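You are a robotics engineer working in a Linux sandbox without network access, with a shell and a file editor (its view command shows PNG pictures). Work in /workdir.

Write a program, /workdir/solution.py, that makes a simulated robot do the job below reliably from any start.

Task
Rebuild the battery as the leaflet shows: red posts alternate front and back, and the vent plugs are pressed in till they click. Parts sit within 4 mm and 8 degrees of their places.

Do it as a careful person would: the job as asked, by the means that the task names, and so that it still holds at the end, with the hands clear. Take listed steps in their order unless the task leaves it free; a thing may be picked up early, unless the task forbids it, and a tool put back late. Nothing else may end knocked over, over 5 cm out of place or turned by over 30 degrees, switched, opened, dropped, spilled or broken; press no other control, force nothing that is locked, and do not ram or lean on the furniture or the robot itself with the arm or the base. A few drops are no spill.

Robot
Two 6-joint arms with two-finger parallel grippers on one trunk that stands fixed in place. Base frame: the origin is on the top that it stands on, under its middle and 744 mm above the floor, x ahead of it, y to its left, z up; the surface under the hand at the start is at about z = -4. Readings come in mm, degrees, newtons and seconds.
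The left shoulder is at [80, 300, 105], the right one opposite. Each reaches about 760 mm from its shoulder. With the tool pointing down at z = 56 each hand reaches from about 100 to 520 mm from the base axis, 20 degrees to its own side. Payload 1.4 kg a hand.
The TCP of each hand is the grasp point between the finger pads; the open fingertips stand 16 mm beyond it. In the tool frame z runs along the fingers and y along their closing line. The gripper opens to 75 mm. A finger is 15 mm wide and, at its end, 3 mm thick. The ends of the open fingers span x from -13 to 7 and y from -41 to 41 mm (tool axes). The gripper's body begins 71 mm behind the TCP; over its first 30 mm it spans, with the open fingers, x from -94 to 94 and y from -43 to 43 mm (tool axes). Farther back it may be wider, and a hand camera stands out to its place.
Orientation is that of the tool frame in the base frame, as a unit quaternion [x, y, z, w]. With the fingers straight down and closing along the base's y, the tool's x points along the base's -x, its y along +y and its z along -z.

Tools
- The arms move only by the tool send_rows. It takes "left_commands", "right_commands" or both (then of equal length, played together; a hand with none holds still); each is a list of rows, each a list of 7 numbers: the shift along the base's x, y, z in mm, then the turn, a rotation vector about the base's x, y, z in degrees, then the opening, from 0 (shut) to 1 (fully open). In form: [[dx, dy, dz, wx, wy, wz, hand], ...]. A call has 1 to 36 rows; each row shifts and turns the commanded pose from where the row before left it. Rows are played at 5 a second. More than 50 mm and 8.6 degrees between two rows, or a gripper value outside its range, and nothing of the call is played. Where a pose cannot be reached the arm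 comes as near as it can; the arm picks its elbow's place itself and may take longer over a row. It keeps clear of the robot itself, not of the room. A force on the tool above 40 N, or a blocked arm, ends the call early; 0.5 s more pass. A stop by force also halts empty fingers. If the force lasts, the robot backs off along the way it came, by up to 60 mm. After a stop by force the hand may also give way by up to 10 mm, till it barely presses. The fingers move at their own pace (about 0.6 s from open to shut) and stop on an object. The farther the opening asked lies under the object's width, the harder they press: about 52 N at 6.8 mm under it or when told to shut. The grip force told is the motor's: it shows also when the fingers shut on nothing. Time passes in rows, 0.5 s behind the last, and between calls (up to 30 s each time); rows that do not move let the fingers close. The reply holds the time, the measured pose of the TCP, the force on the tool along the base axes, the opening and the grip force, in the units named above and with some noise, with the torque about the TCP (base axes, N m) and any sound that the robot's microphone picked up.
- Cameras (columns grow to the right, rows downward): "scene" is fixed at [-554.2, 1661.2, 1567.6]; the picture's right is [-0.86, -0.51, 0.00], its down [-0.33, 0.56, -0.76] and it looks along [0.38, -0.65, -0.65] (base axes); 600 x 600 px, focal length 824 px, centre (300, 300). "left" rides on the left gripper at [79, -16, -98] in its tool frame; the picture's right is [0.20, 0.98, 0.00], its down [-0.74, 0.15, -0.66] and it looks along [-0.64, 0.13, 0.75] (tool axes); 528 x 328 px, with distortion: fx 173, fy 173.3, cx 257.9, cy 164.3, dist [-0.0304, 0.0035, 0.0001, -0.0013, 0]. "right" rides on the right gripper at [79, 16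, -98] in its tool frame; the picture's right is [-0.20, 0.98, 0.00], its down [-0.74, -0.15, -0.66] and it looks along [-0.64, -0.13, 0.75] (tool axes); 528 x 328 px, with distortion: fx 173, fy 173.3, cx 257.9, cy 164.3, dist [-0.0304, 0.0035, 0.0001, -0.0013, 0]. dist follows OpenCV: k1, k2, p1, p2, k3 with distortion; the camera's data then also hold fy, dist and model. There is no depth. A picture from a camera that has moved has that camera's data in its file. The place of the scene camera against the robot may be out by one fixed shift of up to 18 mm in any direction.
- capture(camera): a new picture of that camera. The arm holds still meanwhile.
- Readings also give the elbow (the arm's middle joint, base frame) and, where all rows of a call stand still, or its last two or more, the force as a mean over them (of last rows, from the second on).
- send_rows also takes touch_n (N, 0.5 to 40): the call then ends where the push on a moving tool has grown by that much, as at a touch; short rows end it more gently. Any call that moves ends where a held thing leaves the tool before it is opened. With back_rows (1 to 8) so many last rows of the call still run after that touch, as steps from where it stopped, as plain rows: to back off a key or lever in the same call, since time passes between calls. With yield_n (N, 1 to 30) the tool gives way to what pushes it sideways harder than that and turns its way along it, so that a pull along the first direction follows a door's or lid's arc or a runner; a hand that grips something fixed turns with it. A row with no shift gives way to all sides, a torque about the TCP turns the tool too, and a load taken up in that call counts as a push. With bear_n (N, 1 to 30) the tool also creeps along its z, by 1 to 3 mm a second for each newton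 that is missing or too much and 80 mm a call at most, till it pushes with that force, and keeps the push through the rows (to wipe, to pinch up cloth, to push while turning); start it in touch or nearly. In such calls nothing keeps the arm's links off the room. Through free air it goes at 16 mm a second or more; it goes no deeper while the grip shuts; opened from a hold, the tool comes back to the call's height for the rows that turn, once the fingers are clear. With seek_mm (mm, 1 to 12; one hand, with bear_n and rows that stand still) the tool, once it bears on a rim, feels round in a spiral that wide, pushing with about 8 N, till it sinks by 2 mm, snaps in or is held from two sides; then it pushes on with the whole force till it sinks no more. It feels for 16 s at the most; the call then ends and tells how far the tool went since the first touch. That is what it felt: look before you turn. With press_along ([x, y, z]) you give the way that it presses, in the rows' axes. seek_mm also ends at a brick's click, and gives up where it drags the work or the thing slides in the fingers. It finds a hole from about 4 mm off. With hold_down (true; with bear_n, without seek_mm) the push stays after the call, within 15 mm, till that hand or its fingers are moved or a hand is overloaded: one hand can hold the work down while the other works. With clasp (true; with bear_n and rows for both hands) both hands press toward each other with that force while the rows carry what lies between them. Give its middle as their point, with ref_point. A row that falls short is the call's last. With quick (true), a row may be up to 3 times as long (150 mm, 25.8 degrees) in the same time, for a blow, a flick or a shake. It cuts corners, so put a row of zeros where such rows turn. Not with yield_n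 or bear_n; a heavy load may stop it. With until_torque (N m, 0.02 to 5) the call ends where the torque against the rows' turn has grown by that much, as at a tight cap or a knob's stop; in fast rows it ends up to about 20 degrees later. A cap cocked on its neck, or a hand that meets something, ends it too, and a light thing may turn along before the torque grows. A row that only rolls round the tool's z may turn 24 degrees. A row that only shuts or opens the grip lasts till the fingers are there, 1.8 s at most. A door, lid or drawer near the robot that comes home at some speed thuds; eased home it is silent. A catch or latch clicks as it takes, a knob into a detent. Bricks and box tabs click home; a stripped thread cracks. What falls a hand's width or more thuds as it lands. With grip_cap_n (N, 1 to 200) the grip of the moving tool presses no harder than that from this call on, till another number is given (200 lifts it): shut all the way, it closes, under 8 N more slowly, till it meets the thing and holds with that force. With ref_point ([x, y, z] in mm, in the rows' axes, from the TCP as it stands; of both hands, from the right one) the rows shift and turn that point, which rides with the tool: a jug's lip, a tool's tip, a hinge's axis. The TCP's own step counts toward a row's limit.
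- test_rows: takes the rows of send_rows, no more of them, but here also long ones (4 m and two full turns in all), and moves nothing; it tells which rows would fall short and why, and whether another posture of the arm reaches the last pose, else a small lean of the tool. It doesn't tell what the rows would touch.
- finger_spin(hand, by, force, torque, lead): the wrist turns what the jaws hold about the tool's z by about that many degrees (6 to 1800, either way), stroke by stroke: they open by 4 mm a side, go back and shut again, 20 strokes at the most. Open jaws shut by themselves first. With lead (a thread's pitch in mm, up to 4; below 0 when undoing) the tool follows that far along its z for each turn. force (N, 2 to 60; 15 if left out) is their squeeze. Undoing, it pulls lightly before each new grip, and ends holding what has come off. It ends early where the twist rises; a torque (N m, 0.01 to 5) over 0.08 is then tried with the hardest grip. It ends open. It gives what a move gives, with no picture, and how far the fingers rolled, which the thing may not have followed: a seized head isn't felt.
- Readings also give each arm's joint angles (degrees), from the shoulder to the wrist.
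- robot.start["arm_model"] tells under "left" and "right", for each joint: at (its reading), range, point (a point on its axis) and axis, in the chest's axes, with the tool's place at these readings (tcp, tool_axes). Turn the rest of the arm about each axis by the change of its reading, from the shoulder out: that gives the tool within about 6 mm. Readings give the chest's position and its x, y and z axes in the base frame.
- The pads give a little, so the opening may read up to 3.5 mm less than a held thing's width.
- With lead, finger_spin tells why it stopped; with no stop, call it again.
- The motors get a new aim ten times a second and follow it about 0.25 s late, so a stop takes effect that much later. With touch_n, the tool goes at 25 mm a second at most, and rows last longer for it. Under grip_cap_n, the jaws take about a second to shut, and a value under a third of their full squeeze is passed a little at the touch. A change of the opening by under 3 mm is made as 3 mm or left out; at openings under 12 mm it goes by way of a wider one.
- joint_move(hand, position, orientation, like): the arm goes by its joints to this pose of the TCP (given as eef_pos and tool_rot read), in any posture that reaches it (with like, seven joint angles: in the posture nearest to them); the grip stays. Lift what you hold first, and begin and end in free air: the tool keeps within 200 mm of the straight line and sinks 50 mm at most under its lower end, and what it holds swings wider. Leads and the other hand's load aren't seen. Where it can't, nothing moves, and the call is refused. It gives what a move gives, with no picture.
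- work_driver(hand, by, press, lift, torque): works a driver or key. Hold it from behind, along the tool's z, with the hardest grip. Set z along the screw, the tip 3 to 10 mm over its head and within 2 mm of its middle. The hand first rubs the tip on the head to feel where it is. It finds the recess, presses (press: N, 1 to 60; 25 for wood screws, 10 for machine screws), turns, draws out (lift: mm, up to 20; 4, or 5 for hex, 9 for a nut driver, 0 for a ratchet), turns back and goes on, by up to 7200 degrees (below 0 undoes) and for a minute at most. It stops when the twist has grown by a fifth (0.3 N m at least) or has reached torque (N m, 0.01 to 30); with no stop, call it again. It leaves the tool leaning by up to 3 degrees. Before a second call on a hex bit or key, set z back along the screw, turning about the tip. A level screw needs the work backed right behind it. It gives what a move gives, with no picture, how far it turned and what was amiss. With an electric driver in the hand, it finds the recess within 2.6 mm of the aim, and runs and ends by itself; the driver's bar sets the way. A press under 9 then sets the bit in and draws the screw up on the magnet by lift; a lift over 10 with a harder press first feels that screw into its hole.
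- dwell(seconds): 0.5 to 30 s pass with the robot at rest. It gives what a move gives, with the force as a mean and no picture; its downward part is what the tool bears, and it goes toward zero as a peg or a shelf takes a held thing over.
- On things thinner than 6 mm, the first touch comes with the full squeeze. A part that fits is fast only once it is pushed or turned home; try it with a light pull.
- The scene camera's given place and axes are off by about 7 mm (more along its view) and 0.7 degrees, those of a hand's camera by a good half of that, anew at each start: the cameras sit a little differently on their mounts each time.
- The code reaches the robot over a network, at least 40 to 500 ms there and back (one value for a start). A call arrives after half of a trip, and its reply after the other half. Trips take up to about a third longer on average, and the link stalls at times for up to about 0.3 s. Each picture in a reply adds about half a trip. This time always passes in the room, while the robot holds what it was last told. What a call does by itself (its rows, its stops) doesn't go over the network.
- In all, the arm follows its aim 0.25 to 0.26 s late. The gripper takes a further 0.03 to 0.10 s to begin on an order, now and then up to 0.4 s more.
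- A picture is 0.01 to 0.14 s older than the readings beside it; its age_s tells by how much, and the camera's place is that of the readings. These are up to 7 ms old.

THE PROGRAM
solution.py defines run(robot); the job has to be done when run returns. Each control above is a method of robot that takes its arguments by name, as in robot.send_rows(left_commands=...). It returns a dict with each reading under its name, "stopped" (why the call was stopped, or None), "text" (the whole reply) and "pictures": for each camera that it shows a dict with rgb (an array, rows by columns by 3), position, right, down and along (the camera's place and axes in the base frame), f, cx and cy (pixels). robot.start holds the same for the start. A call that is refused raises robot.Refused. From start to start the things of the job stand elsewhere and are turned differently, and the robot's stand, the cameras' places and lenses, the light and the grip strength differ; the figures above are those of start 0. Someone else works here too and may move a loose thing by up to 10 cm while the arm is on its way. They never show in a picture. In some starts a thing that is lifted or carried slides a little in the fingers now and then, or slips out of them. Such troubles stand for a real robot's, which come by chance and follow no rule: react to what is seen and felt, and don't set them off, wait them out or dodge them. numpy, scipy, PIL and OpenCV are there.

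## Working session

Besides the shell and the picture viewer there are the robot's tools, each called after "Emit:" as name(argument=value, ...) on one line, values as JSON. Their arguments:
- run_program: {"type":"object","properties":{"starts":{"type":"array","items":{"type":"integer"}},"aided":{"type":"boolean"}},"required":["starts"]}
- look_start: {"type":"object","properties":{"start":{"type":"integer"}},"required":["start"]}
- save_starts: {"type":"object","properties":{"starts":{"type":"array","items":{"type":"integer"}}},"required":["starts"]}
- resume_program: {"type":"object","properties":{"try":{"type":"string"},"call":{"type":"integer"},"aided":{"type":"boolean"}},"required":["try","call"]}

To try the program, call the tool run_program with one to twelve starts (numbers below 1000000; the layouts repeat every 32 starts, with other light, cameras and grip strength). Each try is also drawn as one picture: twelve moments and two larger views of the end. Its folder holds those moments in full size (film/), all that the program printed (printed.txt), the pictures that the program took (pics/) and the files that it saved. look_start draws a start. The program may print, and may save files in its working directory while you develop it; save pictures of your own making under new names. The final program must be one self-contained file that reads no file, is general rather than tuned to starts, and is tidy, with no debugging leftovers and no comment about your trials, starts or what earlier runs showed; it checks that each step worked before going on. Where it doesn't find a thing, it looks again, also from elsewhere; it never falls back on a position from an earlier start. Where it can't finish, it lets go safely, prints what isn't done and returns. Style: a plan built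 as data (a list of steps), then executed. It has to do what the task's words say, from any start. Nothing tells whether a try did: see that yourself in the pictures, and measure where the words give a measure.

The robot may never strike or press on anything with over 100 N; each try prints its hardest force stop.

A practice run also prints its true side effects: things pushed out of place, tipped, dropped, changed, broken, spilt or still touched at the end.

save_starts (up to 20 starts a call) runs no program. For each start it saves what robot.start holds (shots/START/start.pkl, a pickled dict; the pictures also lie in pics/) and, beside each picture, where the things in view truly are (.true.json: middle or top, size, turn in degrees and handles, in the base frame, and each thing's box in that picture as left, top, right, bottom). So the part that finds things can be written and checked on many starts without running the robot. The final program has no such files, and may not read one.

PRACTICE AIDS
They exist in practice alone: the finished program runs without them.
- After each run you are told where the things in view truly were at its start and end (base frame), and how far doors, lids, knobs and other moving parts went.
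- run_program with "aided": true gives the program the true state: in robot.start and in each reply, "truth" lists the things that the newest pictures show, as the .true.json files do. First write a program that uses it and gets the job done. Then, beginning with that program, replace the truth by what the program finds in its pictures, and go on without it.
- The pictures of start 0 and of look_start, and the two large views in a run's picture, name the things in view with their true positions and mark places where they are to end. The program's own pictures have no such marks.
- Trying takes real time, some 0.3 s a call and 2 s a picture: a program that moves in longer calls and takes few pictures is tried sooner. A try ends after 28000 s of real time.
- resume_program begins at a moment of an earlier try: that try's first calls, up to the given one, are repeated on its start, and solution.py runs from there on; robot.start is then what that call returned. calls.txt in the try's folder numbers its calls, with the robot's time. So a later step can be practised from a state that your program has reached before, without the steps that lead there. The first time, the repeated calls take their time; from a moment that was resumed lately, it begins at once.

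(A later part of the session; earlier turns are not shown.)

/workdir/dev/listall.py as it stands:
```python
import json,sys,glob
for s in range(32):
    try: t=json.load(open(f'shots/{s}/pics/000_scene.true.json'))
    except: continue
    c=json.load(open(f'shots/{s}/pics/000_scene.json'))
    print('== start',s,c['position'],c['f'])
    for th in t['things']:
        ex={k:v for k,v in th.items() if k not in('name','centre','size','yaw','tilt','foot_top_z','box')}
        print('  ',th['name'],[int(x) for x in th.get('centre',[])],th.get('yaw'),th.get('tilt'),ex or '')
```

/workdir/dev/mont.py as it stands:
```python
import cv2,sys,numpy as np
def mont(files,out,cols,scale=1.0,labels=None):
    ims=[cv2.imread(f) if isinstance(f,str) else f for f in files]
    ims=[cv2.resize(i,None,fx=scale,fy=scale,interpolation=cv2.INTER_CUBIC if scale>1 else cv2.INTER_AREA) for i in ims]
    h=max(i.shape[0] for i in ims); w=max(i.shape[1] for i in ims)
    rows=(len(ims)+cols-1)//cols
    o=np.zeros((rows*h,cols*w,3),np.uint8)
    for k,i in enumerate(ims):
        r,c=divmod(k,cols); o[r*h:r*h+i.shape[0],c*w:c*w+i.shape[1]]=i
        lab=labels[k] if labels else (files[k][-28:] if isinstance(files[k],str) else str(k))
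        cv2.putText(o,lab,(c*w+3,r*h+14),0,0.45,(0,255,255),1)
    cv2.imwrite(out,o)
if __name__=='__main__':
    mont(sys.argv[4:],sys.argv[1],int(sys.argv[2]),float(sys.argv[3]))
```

View /workdir/view/a.png

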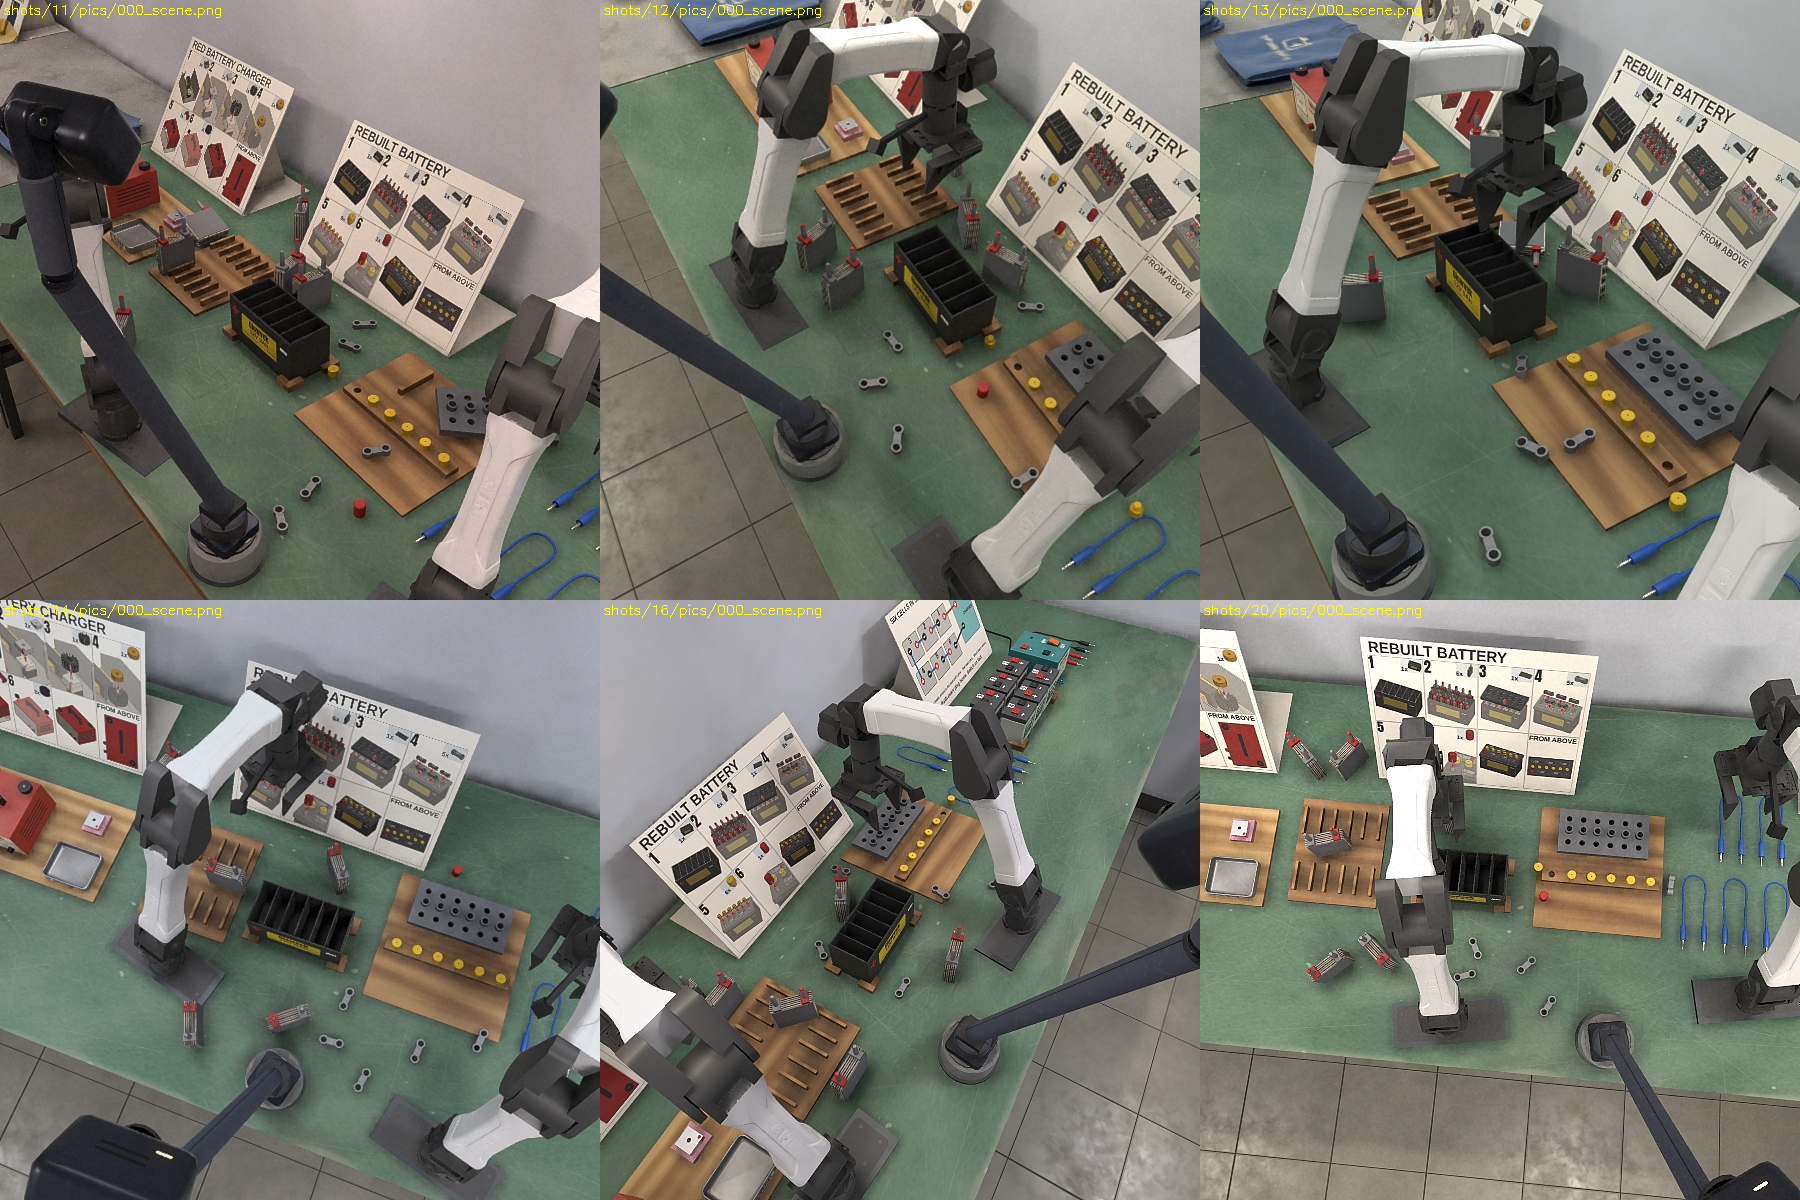

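View /workdir/view/b.png

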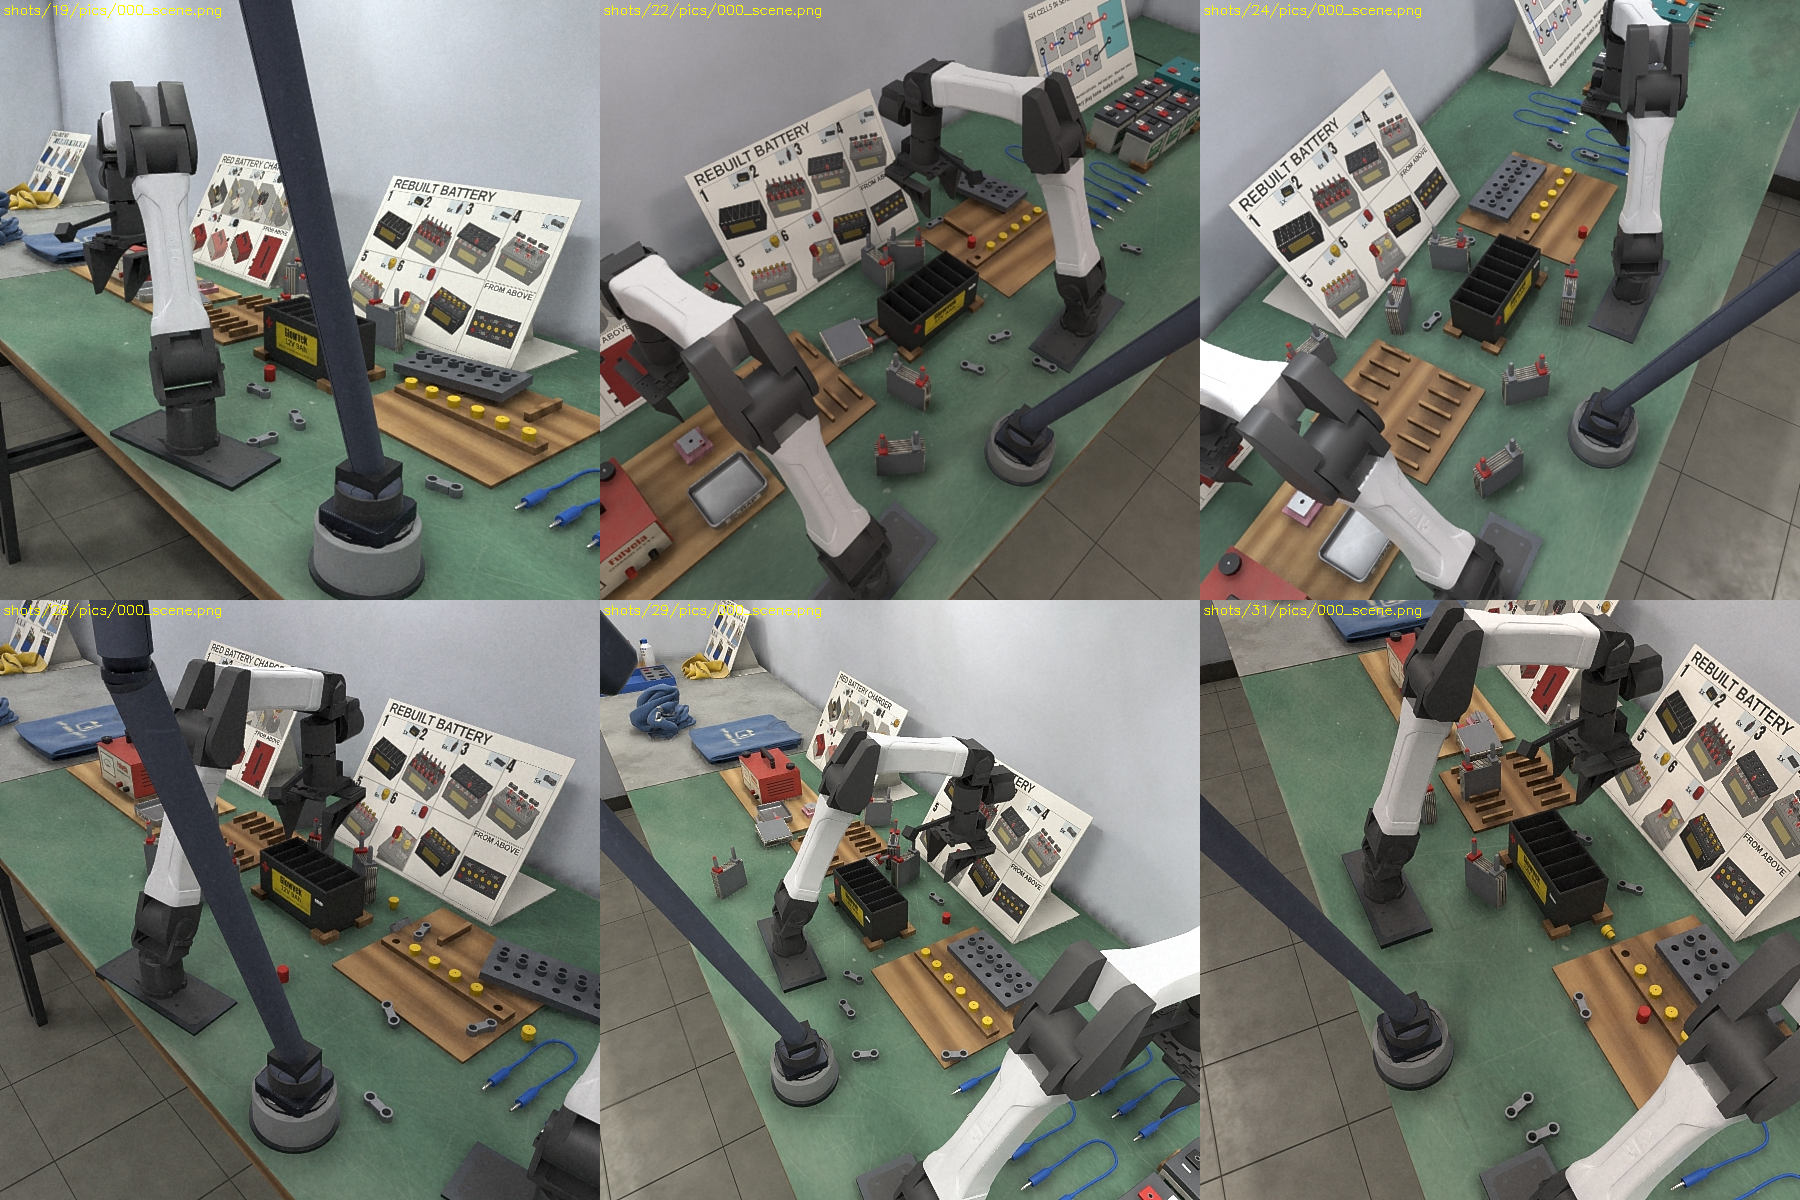

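```bash
cd /workdir; cat > dev/kin0.py <<'E'
import pickle,numpy as np
from scipy.spatial.transform import Rotation as Ro
np.set_printoptions(precision=2,suppress=True)
for s in (0,1,2,5):
  d=pickle.load(open(f'shots/{s}/start.pkl','rb'))
  for h in('left','right'):
    m=d['arm_model'][h]
    q=np.array([0,0,0,90,90,90,0.])
    T=np.eye(4); pts=[];ax=[]
    for i in range(7):
        a=np.array(m['axis'][i]);p=np.array(m['point'][i])
        pts.append(T[:3,:3]@p+T[:3,3]); ax.append(T[:3,:3]@a)
        if not a.any(): continue
        R=Ro.from_rotvec(a/np.linalg.norm(a)*np.radians(q[i]-m['at'][i])).as_matrix()
        M=np.eye(4);M[:3,:3]=R;M[:3,3]=p-R@p
        T=T@M
    print(s,h,d['chest position'],np.array(pts).round(1).tolist(),T[:3,:3]@m['tcp']+T[:3,3])
    if s==0: print(np.array(ax).round(3).tolist(),T[:3,:3]@np.array(m['tool_axes']).T)
E
python3 dev/kin0.py; python3 -c "
import cv2;print([m for m in ('dnn','ml','ximgproc','SIFT_create','aruco') if hasattr(cv2,m)])
import importlib
for m in ('matplotlib','sklearn','skimage','numba','torch','jax'):
    try: importlib.import_module(m);print(m,'ok')
    except Exception as e: print(m,'no')
"; lscpu | egrep "Model name|Flags" | cut -c1-200
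```

```text
0 left [0.0, 0.0, 105.0] [[60.0, 300.0, -40.9], [80.0, 300.0, -0.0], [80.0, 300.0, -0.0], [80.0, 299.9, 264.0], [325.0, 300.0, 324.0], [364.5, 300.0, 250.0], [325.0, 300.0, 214.7]] [280.99 300.03  83.7 ]
[[0.0, 0.0, -1.0], [-0.0, 1.0, 0.0], [0.0, 0.0, 0.0], [-0.0, 1.0, 0.0], [-0.0, 1.0, -0.0], [1.0, 0.0, -0.0], [0.0, 0.0, 1.0]] [[-1.  0. -0.]
 [ 0.  1. -0.]
 [ 0. -0. -1.]]
0 right [0.0, 0.0, 105.0] [[60.0, -300.0, -40.9], [80.0, -300.0, -0.0], [80.0, -300.0, -0.0], [80.0, -299.9, 264.0], [325.0, -300.0, 324.1], [364.5, -300.0, 250.0], [325.0, -300.0, 214.7]] [ 281.04 -299.98   83.78]
[[0.0, 0.0, 1.0], [0.0, 1.0, 0.0], [0.0, 0.0, 0.0], [0.0, 1.0, -0.0], [0.0, 1.0, -0.0], [-1.0, 0.0, -0.0], [0.0, -0.0, -1.0]] [[-1.  0.  0.]
 [ 0.  1. -0.]
 [-0. -0. -1.]]
1 left [-0.1, -0.1, 105.0] [[60.0, 300.0, -40.9], [80.0, 300.0, -0.0], [80.0, 300.0, 0.0], [80.0, 300.0, 264.0], [324.9, 300.0, 324.1], [364.5, 300.0, 250.0], [325.0, 300.0, 214.8]] [280.98 299.93  83.76]
1 right [-0.1, -0.1, 105.0] [[60.0, -300.0, -40.9], [80.0, -300.0, -0.0], [80.0, -300.0, 0.0], [80.0, -300.0, 264.0], [324.9, -300.0, 324.0], [364.5, -300.0, 250.0], [325.0, -300.0, 214.7]] [ 280.94 -300.     83.73]
2 left [0.0, 0.1, 105.1] [[60.0, 300.0, -40.9], [80.0, 300.0, -0.0], [80.0, 300.0, -0.0], [79.9, 300.0, 264.0], [325.0, 299.9, 324.0], [364.5, 300.0, 250.1], [325.0, 300.0, 214.8]] [281.05 299.96  83.71]
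2 right [0.0, 0.1, 105.1] [[60.0, -300.0, -40.9], [80.0, -300.0, -0.0], [80.0, -300.0, -0.0], [80.0, -299.9, 264.0], [325.0, -300.0, 324.0], [364.5, -300.1, 250.0], [324.9, -300.0, 214.7]] [ 281.02 -300.04   83.68]
5 left [-0.0, 0.2, 105.0] [[60.0, 300.0, -40.9], [80.0, 300.0, 0.0], [80.0, 300.0, 0.0], [80.0, 299.9, 264.0], [325.0, 300.0, 324.1], [364.5, 300.0, 250.0], [325.0, 300.0, 214.8]] [280.97 299.97  83.69]
5 right [-0.0, 0.2, 105.0] [[60.0, -300.0, -40.9], [80.0, -300.0, -0.0], [80.0, -300.0, 0.0], [80.0, -300.0, 264.0], [325.0, -299.9, 324.0], [364.5, -300.0, 250.1], [325.0, -300.0, 214.7]] [ 280.99 -300.     83.7 ]
['dnn', 'ml', 'SIFT_create', 'aruco']
matplotlib no
sklearn no
skimage no
numba no
torch no
jax nobash: lscpu: command not found
```

```bash
cd /workdir; cat > dev/kin.py <<'E'
import time
import numpy as np
import cv2
from scipy.spatial.transform import Rotation

SIDE = {"left": 1.0, "right": -1.0}
DOWN = np.diag([-1.0, 1.0, -1.0])
UPPER, FORE, FORE_RISE, WRIST = 264.0, np.hypot(245.0, 60.0), np.degrees(np.arctan2(60.0, 245.0)), 74.0
TCP_FROM_WRIST = np.array([44.0, 0.0, 166.3])
Q_LOW = np.array([-140.0, -86.0, 4.0, -86.0, -86.0, -116.0])
Q_HIGH = np.array([140.0, 116.0, 173.0, 87.0, 86.0, 116.0])

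def rx(a):
    c, s = np.cos(np.radians(a)), np.sin(np.radians(a))
    return np.array([[1, 0, 0], [0, c, -s], [0, s, c]])
def ry(a):
    c, s = np.cos(np.radians(a)), np.sin(np.radians(a))
    return np.array([[c, 0, s], [0, 1, 0], [-s, 0, c]])
def rz(a):
    c, s = np.cos(np.radians(a)), np.sin(np.radians(a))
    return np.array([[c, -s, 0], [s, c, 0], [0, 0, 1]])
def pose(R=None, p=(0, 0, 0)):
    T = np.eye(4)
    if R is not None: T[:3, :3] = R
    T[:3, 3] = p
    return T
def wrap(a): return (a + 180.0) % 360.0 - 180.0
def fk(hand, q):
    A = rz(q[0])
    p = np.array([60.0, 300.0 * SIDE[hand], 105.0]) + A @ [20.0, 0, 0]
    p = p + A @ ry(q[1]) @ [0, 0, UPPER]
    p = p + A @ ry(q[1] + q[2] - 90) @ [245.0, 0, 60.0]
    B = A @ ry(q[1] + q[2] + q[3] - 180)
    p = p + B @ [0, 0, -WRIST]
    R = B @ rx(q[4]) @ rz(q[5]) @ DOWN
    return pose(R, p + R @ TCP_FROM_WRIST)
def ik(hand, T):
    R = T[:3, :3]
    w = T[:3, 3] - R @ TCP_FROM_WRIST - [60.0, 300.0 * SIDE[hand], 105.0]
    yaw = np.degrees(np.arctan2(w[1], w[0]))
    M = rz(-yaw) @ R @ DOWN
    pitch = np.degrees(np.arctan2(M[0, 2], M[2, 2]))
    side = np.degrees(np.arcsin(np.clip(-M[1, 2], -1, 1)))
    roll = np.degrees(np.arctan2(M[1, 0], M[1, 1]))
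    r = np.hypot(w[0], w[1]) - 20.0 + WRIST * np.sin(np.radians(pitch))
    z = w[2] + WRIST * np.cos(np.radians(pitch))
    d = np.hypot(r, z)
    if not 40 < d < UPPER + FORE - 1: return None
    a = np.degrees(np.arccos((UPPER ** 2 + d * d - FORE ** 2) / (2 * UPPER * d)))
    b = np.degrees(np.arccos((UPPER ** 2 + FORE ** 2 - d * d) / (2 * UPPER * FORE)))
    shoulder = np.degrees(np.arctan2(r, z)) - a
    elbow = 180 - b + FORE_RISE
    return np.array([yaw, shoulder, elbow, pitch + 180 - shoulder - elbow, side, roll])
def read_q(hand, r):
    j, s = r[hand + "_joint angles"], SIDE[hand]
    return np.array([-s * j[0], j[1], j[3], j[4], s * (j[5] - 90), s * j[6]])
def read_T(hand, r):
    return pose(Rotation.from_quat(r[hand + "_tool_rot"]).as_matrix(), r[hand + "_eef_pos"])
def rotvec(R): return np.degrees(Rotation.from_matrix(R).as_rotvec())
E
cat > dev/exlib.py <<'E'
import pickle
np.set_printoptions(precision=1, suppress=True, linewidth=200)
class Ex:
    def __init__(s, robot):
        s.robot=robot; s.last=robot.start; s.log=[]
        s.cmd={h:read_T(h,s.last) for h in SIDE}; s.open={h:s.last[h+'_grip_width']/75 for h in SIDE}
        s.open={h:min(1,v) for h,v in s.open.items()}
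    def rec(s,kind,r,**kw):
        s.last=r; s.log.append(dict(kind=kind,r=r,cmd={h:s.cmd[h].copy() for h in SIDE},**kw))
    def play(s,h,Ts,op=None,**kw):
        if op is not None: s.open[h]=op
        for k in range(0,len(Ts),36):
            rows=[]
            for T in Ts[k:k+36]:
                rows.append([*map(float,T[:3,3]-s.cmd[h][:3,3]),*map(float,rotvec(T[:3,:3]@s.cmd[h][:3,:3].T)),float(s.open[h])]); s.cmd[h]=T
            t=time.time(); r=s.robot.send_rows(**{h+'_commands':rows},**kw); s.rec('rows',r,hand=h)
            s.dt=time.time()-t
            if r['stopped']: print('STOP',r['stopped']); break
        return r
    def movej(s,h,q,op=None,step=1.0,**kw):
        q0=ik(h,s.cmd[h]); q=np.array(q,float)
        for n in range(1,200):
            Ts=[fk(h,q0+(q-q0)*i/n) for i in range(n+1)]
            if all(np.linalg.norm(a[:3,3]-b[:3,3])<45*step and np.linalg.norm(rotvec(a[:3,:3]@b[:3,:3].T))<8*step for a,b in zip(Ts,Ts[1:])): break
        return s.play(h,Ts[1:]+[Ts[-1]],op,**kw)
    def movel(s,h,T,op=None,step=20,**kw):
        A=s.cmd[h]; v=rotvec(T[:3,:3]@A[:3,:3].T); d=T[:3,3]-A[:3,3]
        n=int(max(np.linalg.norm(v)/7,np.linalg.norm(d)/step))+1
        return s.play(h,[pose(Rotation.from_rotvec(np.radians(v)*i/n).as_matrix()@A[:3,:3],A[:3,3]+d*i/n) for i in range(1,n+1)],op,**kw)
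    def cap(s,c):
        t=time.time(); r=s.robot.capture(camera=c); s.dt=time.time()-t; s.rec('cap',r,cam=c); return r
    def show(s,h,tag=''):
        r=s.last; T=read_T(h,r)
        print(tag,h,'t',r['clock'],'p',T[:3,3],'dp',T[:3,3]-s.cmd[h][:3,3],'dq',read_q(h,r)-ik(h,s.cmd[h]),'F',r[h+'_wrist_force'],'w',r[h+'_grip_width'],'dt %.1f'%s.dt)
    def save(s):
        pickle.dump(s.log,open('log.pkl','wb'))
E
cat > dev/e1.py <<'E'
def run(robot):
    e=Ex(robot); h='left'
    print(read_q(h,e.last), ik(h,e.cmd[h]))
    r=e.movej(h,[0,5,60,85,0,0]); print(r['text'], r.keys(), r['pictures'].keys(), e.dt)
    r=e.cap(h); print(r['text'], r.keys(), e.dt); print(r.get('truth'))
    for q in ([0,0,60,70,0,0],[-10,15,55,50,0,0],[-25,15,55,50,0,0],[10,15,55,50,0,0],[-25,0,75,86,0,0],[-50,0,75,86,0,0],[-50,10,70,86,-25,90],[-50,10,70,86,25,-90],[0,10,70,86,25,-90],[40,10,70,86,0,0]):
        e.movej(h,q); e.show(h); e.cap(h); e.show(h)
    e.save()
E
cat dev/kin.py dev/exlib.py dev/e1.py > solution.py; cd dev; python3 -c "
from kin import *
for q in ([0,5,60,85,0,0],[0,0,60,70,0,0],[-10,15,55,50,0,0],[-25,15,55,50,0,0],[10,15,55,50,0,0],[-25,0,75,86,0,0],[-50,0,75,86,0,0],[-50,10,70,86,-25,90],[-50,10,70,86,25,-90],[0,10,70,86,25,-90],[40,10,70,86,0,0]): T=fk('left',q);print(T[:3,3].round(),ik('left',T).round(2))
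"; cd ..; python3 dev/listall.py | grep -A16 "start 20"
```

```text
[382. 300. 296.] [ 0.  5. 60. 85. -0.  0.]
[418. 300. 355.] [ 0. -0. 60. 70. -0.  0.]
[537. 216. 342.] [-10.  15.  55.  50.   0.   0.]
[499.  95. 342.] [-25.  15.  55.  50.   0.   0.]
[537. 384. 342.] [10. 15. 55. 50.  0.  0.]
[312. 183. 249.] [-25.   0.  75.  86.   0.   0.]
[239.  87. 249.] [-50.   0.  75.  86.  -0.  -0.]
[198. -36. 267.] [-50.  10.  70.  86. -25.  90.]
[367. 105. 267.] [-50.  10.  70.  86.  25. -90.]
[407. 410. 267.] [  0.  10.  70.  86.  25. -90.]
[299. 501. 223.] [40. 10. 70. 86.  0.  0.]
== start 20 [67.1, 192.5, 1140.9] 566.3
   lead plate pack [182, 519, 46] -145.0 0 
   lead plate pack [482, 284, 46] 113.0 0 
   lead plate pack [203, 426, 46] -50.0 0 
   lead plate pack [624, 562, 46] 127.0 0 
   lead plate pack [616, 473, 46] 46.0 0 
   lead plate pack [430, 516, 54] 9.0 0 
   battery lid [413, -45, 17] -100.0 0 
   lead link [198, 237, -3] 17.0 0 
   lead link [145, 261, -3] -81.0 0 
   lead link [73, 101, -3] -39.0 0 
   lead link [298, -173, -1] -14.0 90 
   lead link [156, 137, -3] -54.0 0 
   plus terminal cover [292, 90, 8] -111.0 0 
   vent plug [353, 96, 8] 130.0 0 
   vent plug [330, 30, 10] 80.0 0 
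   vent plug [324, -9, 10] 80.0 0 
```

Emit:
run_program(starts=[20], aided=true)

```text
start 20: the program crashed; ended at 3 s after 4 calls; force stops 0; side effects: none; picture: runs/004_start20/film.png
truly, at the start (base frame, mm): lead plate pack middle [182.0, 519.0, 46.0], turned -145.0 degrees; lead plate pack middle [482.0, 284.0, 46.0], turned 113.0 degrees; lead plate pack middle [203.0, 426.0, 46.0], turned -50.0 degrees; lead plate pack middle [624.0, 562.0, 46.0], turned 127.0 degrees; lead plate pack middle [616.0, 473.0, 46.0], turned 46.0 degrees; lead plate pack middle [430.0, 516.0, 54.0], turned 9.0 degrees; battery lid middle [413.0, -45.0, 17.0], turned -100.0 degrees; lead link middle [198.0, 237.0, -3.0], turned 17.0 degrees; lead link middle [145.0, 261.0, -3.0], turned -81.0 degrees; lead link middle [73.0, 101.0, -3.0], turned -39.0 degrees; lead link middle [298.0, -173.0, -1.0], turned -14.0 degrees; lead link middle [156.0, 137.0, -3.0], turned -54.0 degrees; plus terminal cover middle [292.0, 90.0, 8.0], turned -111.0 degrees; vent plug middle [353.0, 96.0, 8.0], turned 130.0 degrees; vent plug middle [330.0, 30.0, 10.0], turned 80.0 degrees; vent plug middle [324.0, -9.0, 10.0], turned 80.0 degrees
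truly, at the end (base frame, mm): lead plate pack middle [182.0, 519.0, 46.0], turned -145.0 degrees; lead plate pack middle [482.0, 284.0, 46.0], turned 113.0 degrees; lead plate pack middle [203.0, 426.0, 46.0], turned -50.0 degrees; lead plate pack middle [624.0, 562.0, 46.0], turned 127.0 degrees; lead plate pack middle [616.0, 473.0, 46.0], turned 46.0 degrees; lead plate pack middle [430.0, 516.0, 54.0], turned 9.0 degrees; battery lid middle [413.0, -45.0, 17.0], turned -100.0 degrees; lead link middle [198.0, 237.0, -3.0], turned 17.0 degrees; lead link middle [145.0, 261.0, -3.0], turned -81.0 degrees; lead link middle [73.0, 101.0, -3.0], turned -39.0 degrees; lead link middle [298.0, -173.0, -1.0], turned -14.0 degrees; lead link middle [156.0, 137.0, -3.0], turned -54.0 degrees; plus terminal cover middle [292.0, 90.0, 8.0], turned -111.0 degrees; vent plug middle [353.0, 96.0, 8.0], turned 130.0 degrees; vent plug middle [330.0, 30.0, 10.0], turned 80.0 degrees; vent plug middle [324.0, -9.0, 10.0], turned 80.0 degrees
 'foot_top_z': [-9.0, 101.0]}, {'name': 'lead plate pack', 'centre': [616.0, 473.0, 46.0], 'size': [24.0, 76.0, 110.0], 'yaw': 46.0, 'tilt': 0, 'foot_top_z': [-9.0, 101.0]}, {'name': 'lead plate pack', 'centre': [430.0, 516.0, 54.0], 'size': [24.0, 76.0, 110.0], 'yaw': 9.0, 'tilt': 0, 'foot_top_z': [-1.0, 109.0]}, {'name': 'battery lid', 'centre': [413.0, -45.0, 17.0], 'size': [186.0, 93.0, 24.0], 'yaw': -100.0, 'tilt': 0, 'foot_top_z': [5.0, 29.0]}, {'name': 'lead link', 'centre': [198.0, 237.0, -3.0], 'size': [45.0, 16.0, 11.0], 'yaw': 17.0, 'tilt': 0, 'foot_top_z': [-9.0, 2.0]}, {'name': 'lead link', 'centre': [145.0, 261.0, -3.0], 'size': [45.0, 16.0, 11.0], 'yaw': -81.0, 'tilt': 0, 'foot_top_z': [-9.0, 2.0]}, {'name': 'lead link', 'centre':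 [73.0, 101.0, -3.0], 'size': [45.0, 16.0, 11.0], 'yaw': -39.0, 'tilt': 0, 'foot_top_z': [-9.0, 2.0]}, {'name': 'lead link', 'centre': [298.0, -173.0, -1.0], 'size': [45.0, 16.0, 11.0], 'yaw': -14.0, 'tilt': 90, 'foot_top_z': [-9.0, 7.0]}, {'name': 'lead link', 'centre': [156.0, 137.0, -3.0], 'size': [45.0, 16.0, 11.0], 'yaw': -54.0, 'tilt': 0, 'foot_top_z': [-9.0, 2.0]}, {'name': 'plus terminal cover', 'centre': [292.0, 90.0, 8.0], 'size': [18.0, 18.0, 22.0], 'yaw': -111.0, 'tilt': 0, 'foot_top_z': [-3.0, 20.0]}, {'name': 'vent plug', 'centre': [353.0, 96.0, 8.0], 'size': [18.0, 18.0, 21.0], 'yaw': 130.0, 'tilt': 0, 'foot_top_z': [-3.0, 18.0]}, {'name': 'vent plug', 'centre': [330.0, 30.0, 10.0], 'size': [18.0, 18.0, 21.0], 'yaw': 80.0, 'tilt': 0, 'foot_top_z': [-1.0, 20.0]}, {'name': 'vent plug', 'centre': [324.0, -9.0, 10.0], 'size': [18.0, 18.0, 21.0], 'yaw': 80.0, 'tilt': 0, 'foot_top_z': [-1.0, 20.0]}]
 left t 3.3 p [419.8 298.8 347.4] dp [ 1.8 -1.2 -7.9] dq [-0.1  1.   0.1  0.7 -0.1  0.2] F [1.6, -0.3, 0.5] w 75.0 dt 0.8
Traceback (most recent call last):
  File "solution.py", line 102, in run
    e.movej(h,q); e.show(h); e.cap(h); e.show(h)
                                       ~~~~~~^^^
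  File "solution.py", line 92, in show
    r=s.last; T=read_T(h,r)
                ~~~~~~^^^^^
  File "solution.py", line 58, in read_T
    return pose(Rotation.from_quat(r[hand + "_tool_rot"]).as_matrix(), r[hand + "_eef_pos"])
                                   ~^^^^^^^^^^^^^^^^^^^^
KeyError: 'left_tool_rot'
```

```bash
cd /workdir; ls -R runs/004_start20 | head -40; cut -c1-400 runs/004_start20/printed.txt | head -50; cat runs/004_start20/calls.txt | cut -c1-300
```

```text
runs/004_start20:
calls.txt
film
film.png
pics
printed.txt
solution.py

runs/004_start20/film:
00_0s.png
01_0s.png
02_0s.png
03_0s.png
04_0s.png
05_0s.png
06_3s.png
07_3s.png
08_3s.png
09_3s.png
10_3s.png
11_3s.png

runs/004_start20/pics:
000_left.json
000_left.png
000_right.json
000_right.png
000_scene.json
000_scene.png
002_left.json
002_left.png
004_left.json
004_left.png
[-0.6 25.1 77.4 78.  -0.8  0.7] [-0.6 25.  77.5 78.  -0.8  0.7]
clock: 1.8
left_eef_pos: [384.4, 295.5, 293.0]
left_tool_rot: [0.001, 0.967, -0.004, 0.256]
left_wrist_force: [3.4, 0.0, 2.5]
left_wrist_torque: [-0.03, 0.06, 0.04]
left_grip_width: 75.0
left_grip_force: 0.0
left_joint angles: [0.6, 5.6, 0.0, 60.0, 84.8, 89.8, 0.6]
left_elbow: [105.9, 299.0, 368.0]
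right_eef_pos: [399.4, -294.1, 131.6]
right_tool_rot: [0.002, 1.0, 0.006, 0.01]
right_wrist_force: [1.1, -0.5, 0.0]
right_wrist_torque: [-0.02, -0.01, 0.0]
right_grip_width: 75.0
right_grip_force: 0.1
right_joint angles: [0.5, 24.0, 0.0, 73.7, 81.0, 89.3, 0.7]
right_elbow: [187.0, -299.1, 346.0]
left joints allow a turn about the tool's z of: [120.0, -120.0]
chest position: [-0.0, 0.1, 105.0]
chest axes: [[1.0, 0.0, 0.0], [0.0, 1.0, 0.0], [0.0, 0.0, 1.0]] dict_keys(['stopped', 'text', 'clock', 'left_eef_pos', 'left_tool_rot', 'left_wrist_force', 'left_wrist_torque', 'left_grip_width', 'left_grip_force', 'left_joint angles', 'left_elbow', 'right_eef_pos', 'right_tool_rot', 'right_wrist_force', 'right_wrist_torque', 'right_grip_width', 'right_grip_force', 'right_joint angles', 'right_elb
taken dict_keys(['stopped', 'text', 'taken', 'truth', 'pictures']) 0.38018131256103516
[{'name': 'lead plate pack', 'centre': [182.0, 519.0, 46.0], 'size': [24.0, 76.0, 110.0], 'yaw': -145.0, 'tilt': 0, 'foot_top_z': [-9.0, 101.0]}, {'name': 'lead plate pack', 'centre': [482.0, 284.0, 46.0], 'size': [24.0, 76.0, 110.0], 'yaw': 113.0, 'tilt': 0, 'foot_top_z': [-9.0, 101.0]}, {'name': 'lead plate pack', 'centre': [203.0, 426.0, 46.0], 'size': [24.0, 76.0, 110.0], 'yaw': -50.0, 'tilt':
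 left t 3.3 p [419.8 298.8 347.4] dp [ 1.8 -1.2 -7.9] dq [-0.1  1.   0.1  0.7 -0.1  0.2] F [1.6, -0.3, 0.5] w 75.0 dt 0.8
Traceback (most recent call last):
  File "solution.py", line 102, in run
    e.movej(h,q); e.show(h); e.cap(h); e.show(h)
                                       ~~~~~~^^^
  File "solution.py", line 92, in show
    r=s.last; T=read_T(h,r)
                ~~~~~~^^^^^
  File "solution.py", line 58, in read_T
    return pose(Rotation.from_quat(r[hand + "_tool_rot"]).as_matrix(), r[hand + "_eef_pos"])
                                   ~^^^^^^^^^^^^^^^^^^^^
KeyError: 'left_tool_rot'
1 1.8 s send_rows
2 1.9 s capture
3 3.3 s send_rows
4 3.4 s capture
```

```bash
cd /workdir; sed -i 's/s.last=r; s.log.append/s.last={**s.last,**r}; r=s.last; s.log.append/' dev/exlib.py; cat > dev/e1.py <<'E'
def run(robot):
    e=Ex(robot); h='left'; e.dt=0; e.show('right')
    r=e.movej(h,[0,5,60,85,0,0]); e.show('right')
    for q in ([0,0,60,70,0,0],[-10,15,55,50,0,0],[-25,15,55,50,0,0],[10,15,55,50,0,0],[-25,0,75,86,0,0],[-50,0,75,86,0,0],[-50,10,70,86,-25,90],[-50,10,70,86,25,-90],[0,10,70,86,25,-90],[40,10,70,86,0,0]):
        e.movej(h,q); e.show(h); e.cap(h)
    e.show('right')
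    e.save()
E
cat dev/kin.py dev/exlib.py dev/e1.py > solution.py
```

```text
(no output)
```

Emit:
run_program(starts=[20], aided=true)

```text
start 20: the program ran to its end; ended at 29 s after 21 calls; force stops 0; side effects: none; picture: runs/005_start20/film.png
truly, at the start (base frame, mm): lead plate pack middle [182.0, 519.0, 46.0], turned -145.0 degrees; lead plate pack middle [482.0, 284.0, 46.0], turned 113.0 degrees; lead plate pack middle [203.0, 426.0, 46.0], turned -50.0 degrees; lead plate pack middle [624.0, 562.0, 46.0], turned 127.0 degrees; lead plate pack middle [616.0, 473.0, 46.0], turned 46.0 degrees; lead plate pack middle [430.0, 516.0, 54.0], turned 9.0 degrees; battery lid middle [413.0, -45.0, 17.0], turned -100.0 degrees; lead link middle [198.0, 237.0, -3.0], turned 17.0 degrees; lead link middle [145.0, 261.0, -3.0], turned -81.0 degrees; lead link middle [73.0, 101.0, -3.0], turned -39.0 degrees; lead link middle [298.0, -173.0, -1.0], turned -14.0 degrees; lead link middle [156.0, 137.0, -3.0], turned -54.0 degrees; plus terminal cover middle [292.0, 90.0, 8.0], turned -111.0 degrees; vent plug middle [353.0, 96.0, 8.0], turned 130.0 degrees; vent plug middle [330.0, 30.0, 10.0], turned 80.0 degrees; vent plug middle [324.0, -9.0, 10.0], turned 80.0 degrees
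truly, at the end (base frame, mm): lead plate pack middle [182.0, 519.0, 46.0], turned -145.0 degrees; lead plate pack middle [482.0, 284.0, 46.0], turned 113.0 degrees; lead plate pack middle [203.0, 426.0, 46.0], turned -50.0 degrees; lead plate pack middle [624.0, 562.0, 46.0], turned 127.0 degrees; lead plate pack middle [616.0, 473.0, 46.0], turned 46.0 degrees; lead plate pack middle [430.0, 516.0, 54.0], turned 9.0 degrees; battery lid middle [413.0, -45.0, 17.0], turned -100.0 degrees; lead link middle [198.0, 237.0, -3.0], turned 17.0 degrees; lead link middle [145.0, 261.0, -3.0], turned -81.0 degrees; lead link middle [73.0, 101.0, -3.0], turned -39.0 degrees; lead link middle [298.0, -173.0, -1.0], turned -14.0 degrees; lead link middle [156.0, 137.0, -3.0], turned -54.0 degrees; plus terminal cover middle [292.0, 90.0, 8.0], turned -111.0 degrees; vent plug middle [353.0, 96.0, 8.0], turned 130.0 degrees; vent plug middle [330.0, 30.0, 10.0], turned 80.0 degrees; vent plug middle [324.0, -9.0, 10.0], turned 80.0 degrees
 right t 0.0 p [ 399.4 -294.3  131.6] dp [0. 0. 0.] dq [-0.  -0.1  0.1 -0.2  0.   0.1] F [-0.1, 0.4, 0.2] w 75.0 dt 0.0
 right t 1.8 p [ 399.4 -294.1  131.6] dp [0.  0.2 0. ] dq [-0.  -0.1  0.1 -0.2  0.   0.1] F [1.1, -0.5, 0.0] w 75.0 dt 1.1
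 left t 3.2 p [419.6 298.4 349.8] dp [ 1.6 -1.6 -5.5] dq [-0.2  0.8 -0.1  0.6 -0.1  0. ] F [1.0, -1.5, 2.7] w 75.0 dt 0.8
 left t 4.9 p [533.6 218.2 343.1] dp [-3.2  2.3  1.2] dq [ 0.3 -0.2 -0.4  1.  -0.3  0.2] F [-0.1, -0.2, 0.8] w 75.0 dt 1.0
 left t 6.4 p [499.7  99.3 341.6] dp [ 0.9  3.9 -0.3] dq [ 0.6 -0.1  0.1  0.2 -0.4 -0. ] F [-2.3, 1.7, -3.4] w 75.0 dt 0.9
 left t 8.7 p [537.1 383.4 341.7] dp [ 0.3 -0.7 -0.2] dq [-0.1  0.1  0.   0.   0.1 -0.2] F [-0.2, -0.6, 0.1] w 75.0 dt 1.3
 left t 11.4 p [317.1 178.9 247.5] dp [ 5.4 -3.7 -1.3] dq [-0.1  0.8 -0.5 -0.8 -0.2  0.2] F [3.1, 0.0, 2.6] w 75.0 dt 1.5
 left t 13.1 p [240.9  85.  248.7] dp [ 2.4 -2.2 -0.1] dq [ 0.3  0.7 -0.7  0.1 -0.3  0.1] F [0.8, 0.0, 1.5] w 75.0 dt 1.0
 left t 16.4 p [197.1 -31.4 265.4] dp [-1.3  4.9 -1.2] dq [ 0.1 -0.9  1.1  0.   0.6 -0.7] F [-1.6, 1.8, -1.7] w 75.0 dt 1.8
 left t 22.1 p [365.5 106.1 265.4] dp [-1.7  0.8 -1.2] dq [-0.  -0.1  0.1  0.2 -0.5  0.6] F [-0.1, -0.3, 0.3] w 75.0 dt 3.2
 left t 24.6 p [405.6 407.7 266. ] dp [-1.  -2.5 -0.6] dq [-0.6 -0.4  0.7 -0.1  0.3  0. ] F [2.8, -0.8, 2.6] w 75.0 dt 1.4
 left t 28.9 p [297.7 500.9 224. ] dp [-1.4  0.3  1.2] dq [-0.3 -0.2 -0.1  0.2  0.7 -0.5] F [-0.4, -0.7, 0.5] w 75.0 dt 2.6
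 right t 28.9 p [ 399.4 -294.1  131.6] dp [0.  0.2 0. ] dq [-0.  -0.1  0.1 -0.2  0.   0.1] F [0.3, 0.6, 0.1] w 75.0 dt 0.5
```

```bash
cd /workdir; ls runs/005_start20 runs/005_start20/pics | tr '\n' ' '; python3 dev/mont.py view/a.png 2 1.8 runs/005_start20/pics/0{05,07,11,13,15,17}_left.png
```

```text
runs/005_start20: calls.txt film film.png log.pkl pics printed.txt solution.py  runs/005_start20/pics: 000_left.json 000_left.png 000_right.json 000_right.png 000_scene.json 000_scene.png 003_left.json 003_left.png 005_left.json 005_left.png 008_left.json 008_left.png 010_left.json 010_left.png 013_left.json 013_left.png 015_left.json 015_left.png 018_left.json 018_left.png 021_left.json 021_left.png 023_left.json 023_left.png 026_left.json 026_left.png [ WARN:0@0.014] global loadsave.cpp:275 findDecoder imread_('runs/005_start20/pics/007_left.png'): can't open/read file: check file path/integrity
[ WARN:0@0.014] global loadsave.cpp:275 findDecoder imread_('runs/005_start20/pics/011_left.png'): can't open/read file: check file path/integrity
[ WARN:0@0.025] global loadsave.cpp:275 findDecoder imread_('runs/005_start20/pics/017_left.png'): can't open/read file: check file path/integrity
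Traceback (most recent call last):
  File "/workdir/dev/mont.py", line 14, in <module>
    mont(sys.argv[4:],sys.argv[1],int(sys.argv[2]),float(sys.argv[3]))
    ~~~~^^^^^^^^^^^^^^^^^^^^^^^^^^^^^^^^^^^^^^^^^^^^^^^^^^^^^^^^^^^^^^
  File "/workdir/dev/mont.py", line 4, in mont
    ims=[cv2.resize(i,None,fx=scale,fy=scale,interpolation=cv2.INTER_CUBIC if scale>1 else cv2.INTER_AREA) for i in ims]
         ~~~~~~~~~~^^^^^^^^^^^^^^^^^^^^^^^^^^^^^^^^^^^^^^^^^^^^^^^^^^^^^^^^^^^^^^^^^^^^^^^^^^^^^^^^^^^^^^^
cv2.error: OpenCV(4.12.0) /io/opencv/modules/imgproc/src/resize.cpp:4208: error: (-215:Assertion failed) !ssize.empty() in function 'resize'
```

View /workdir/view/a.png

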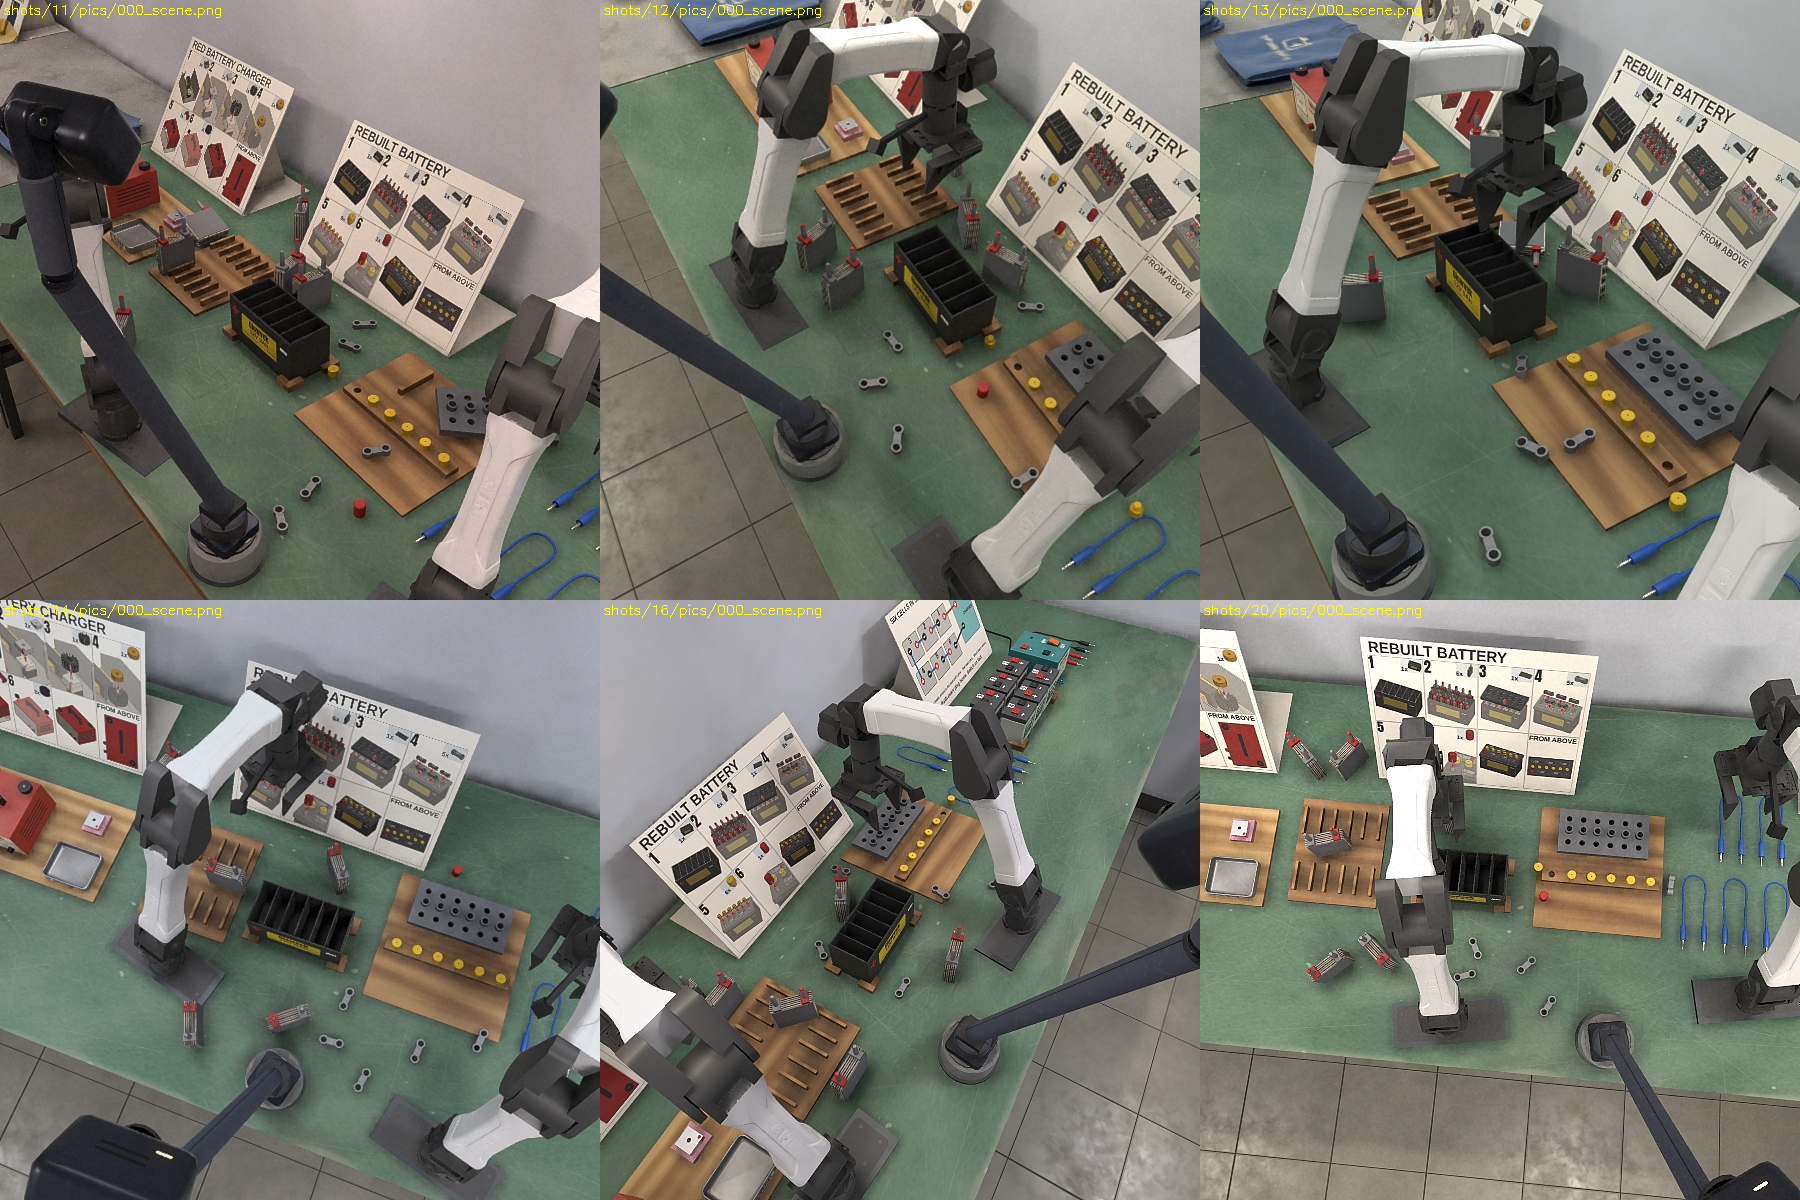

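```bash
cd /workdir; python3 -c "
import sys;sys.path.insert(0,'dev')
from mont import *
fs=['runs/005_start20/pics/0%s_left.png'%n for n in ('05','08','15','18','21','23')]
mont([cv2.imread(f)[::-1,::-1].copy() for f in fs],'view/a.png',2,1.8,[f[-12:] for f in fs])"
```

```text
(no output)
```

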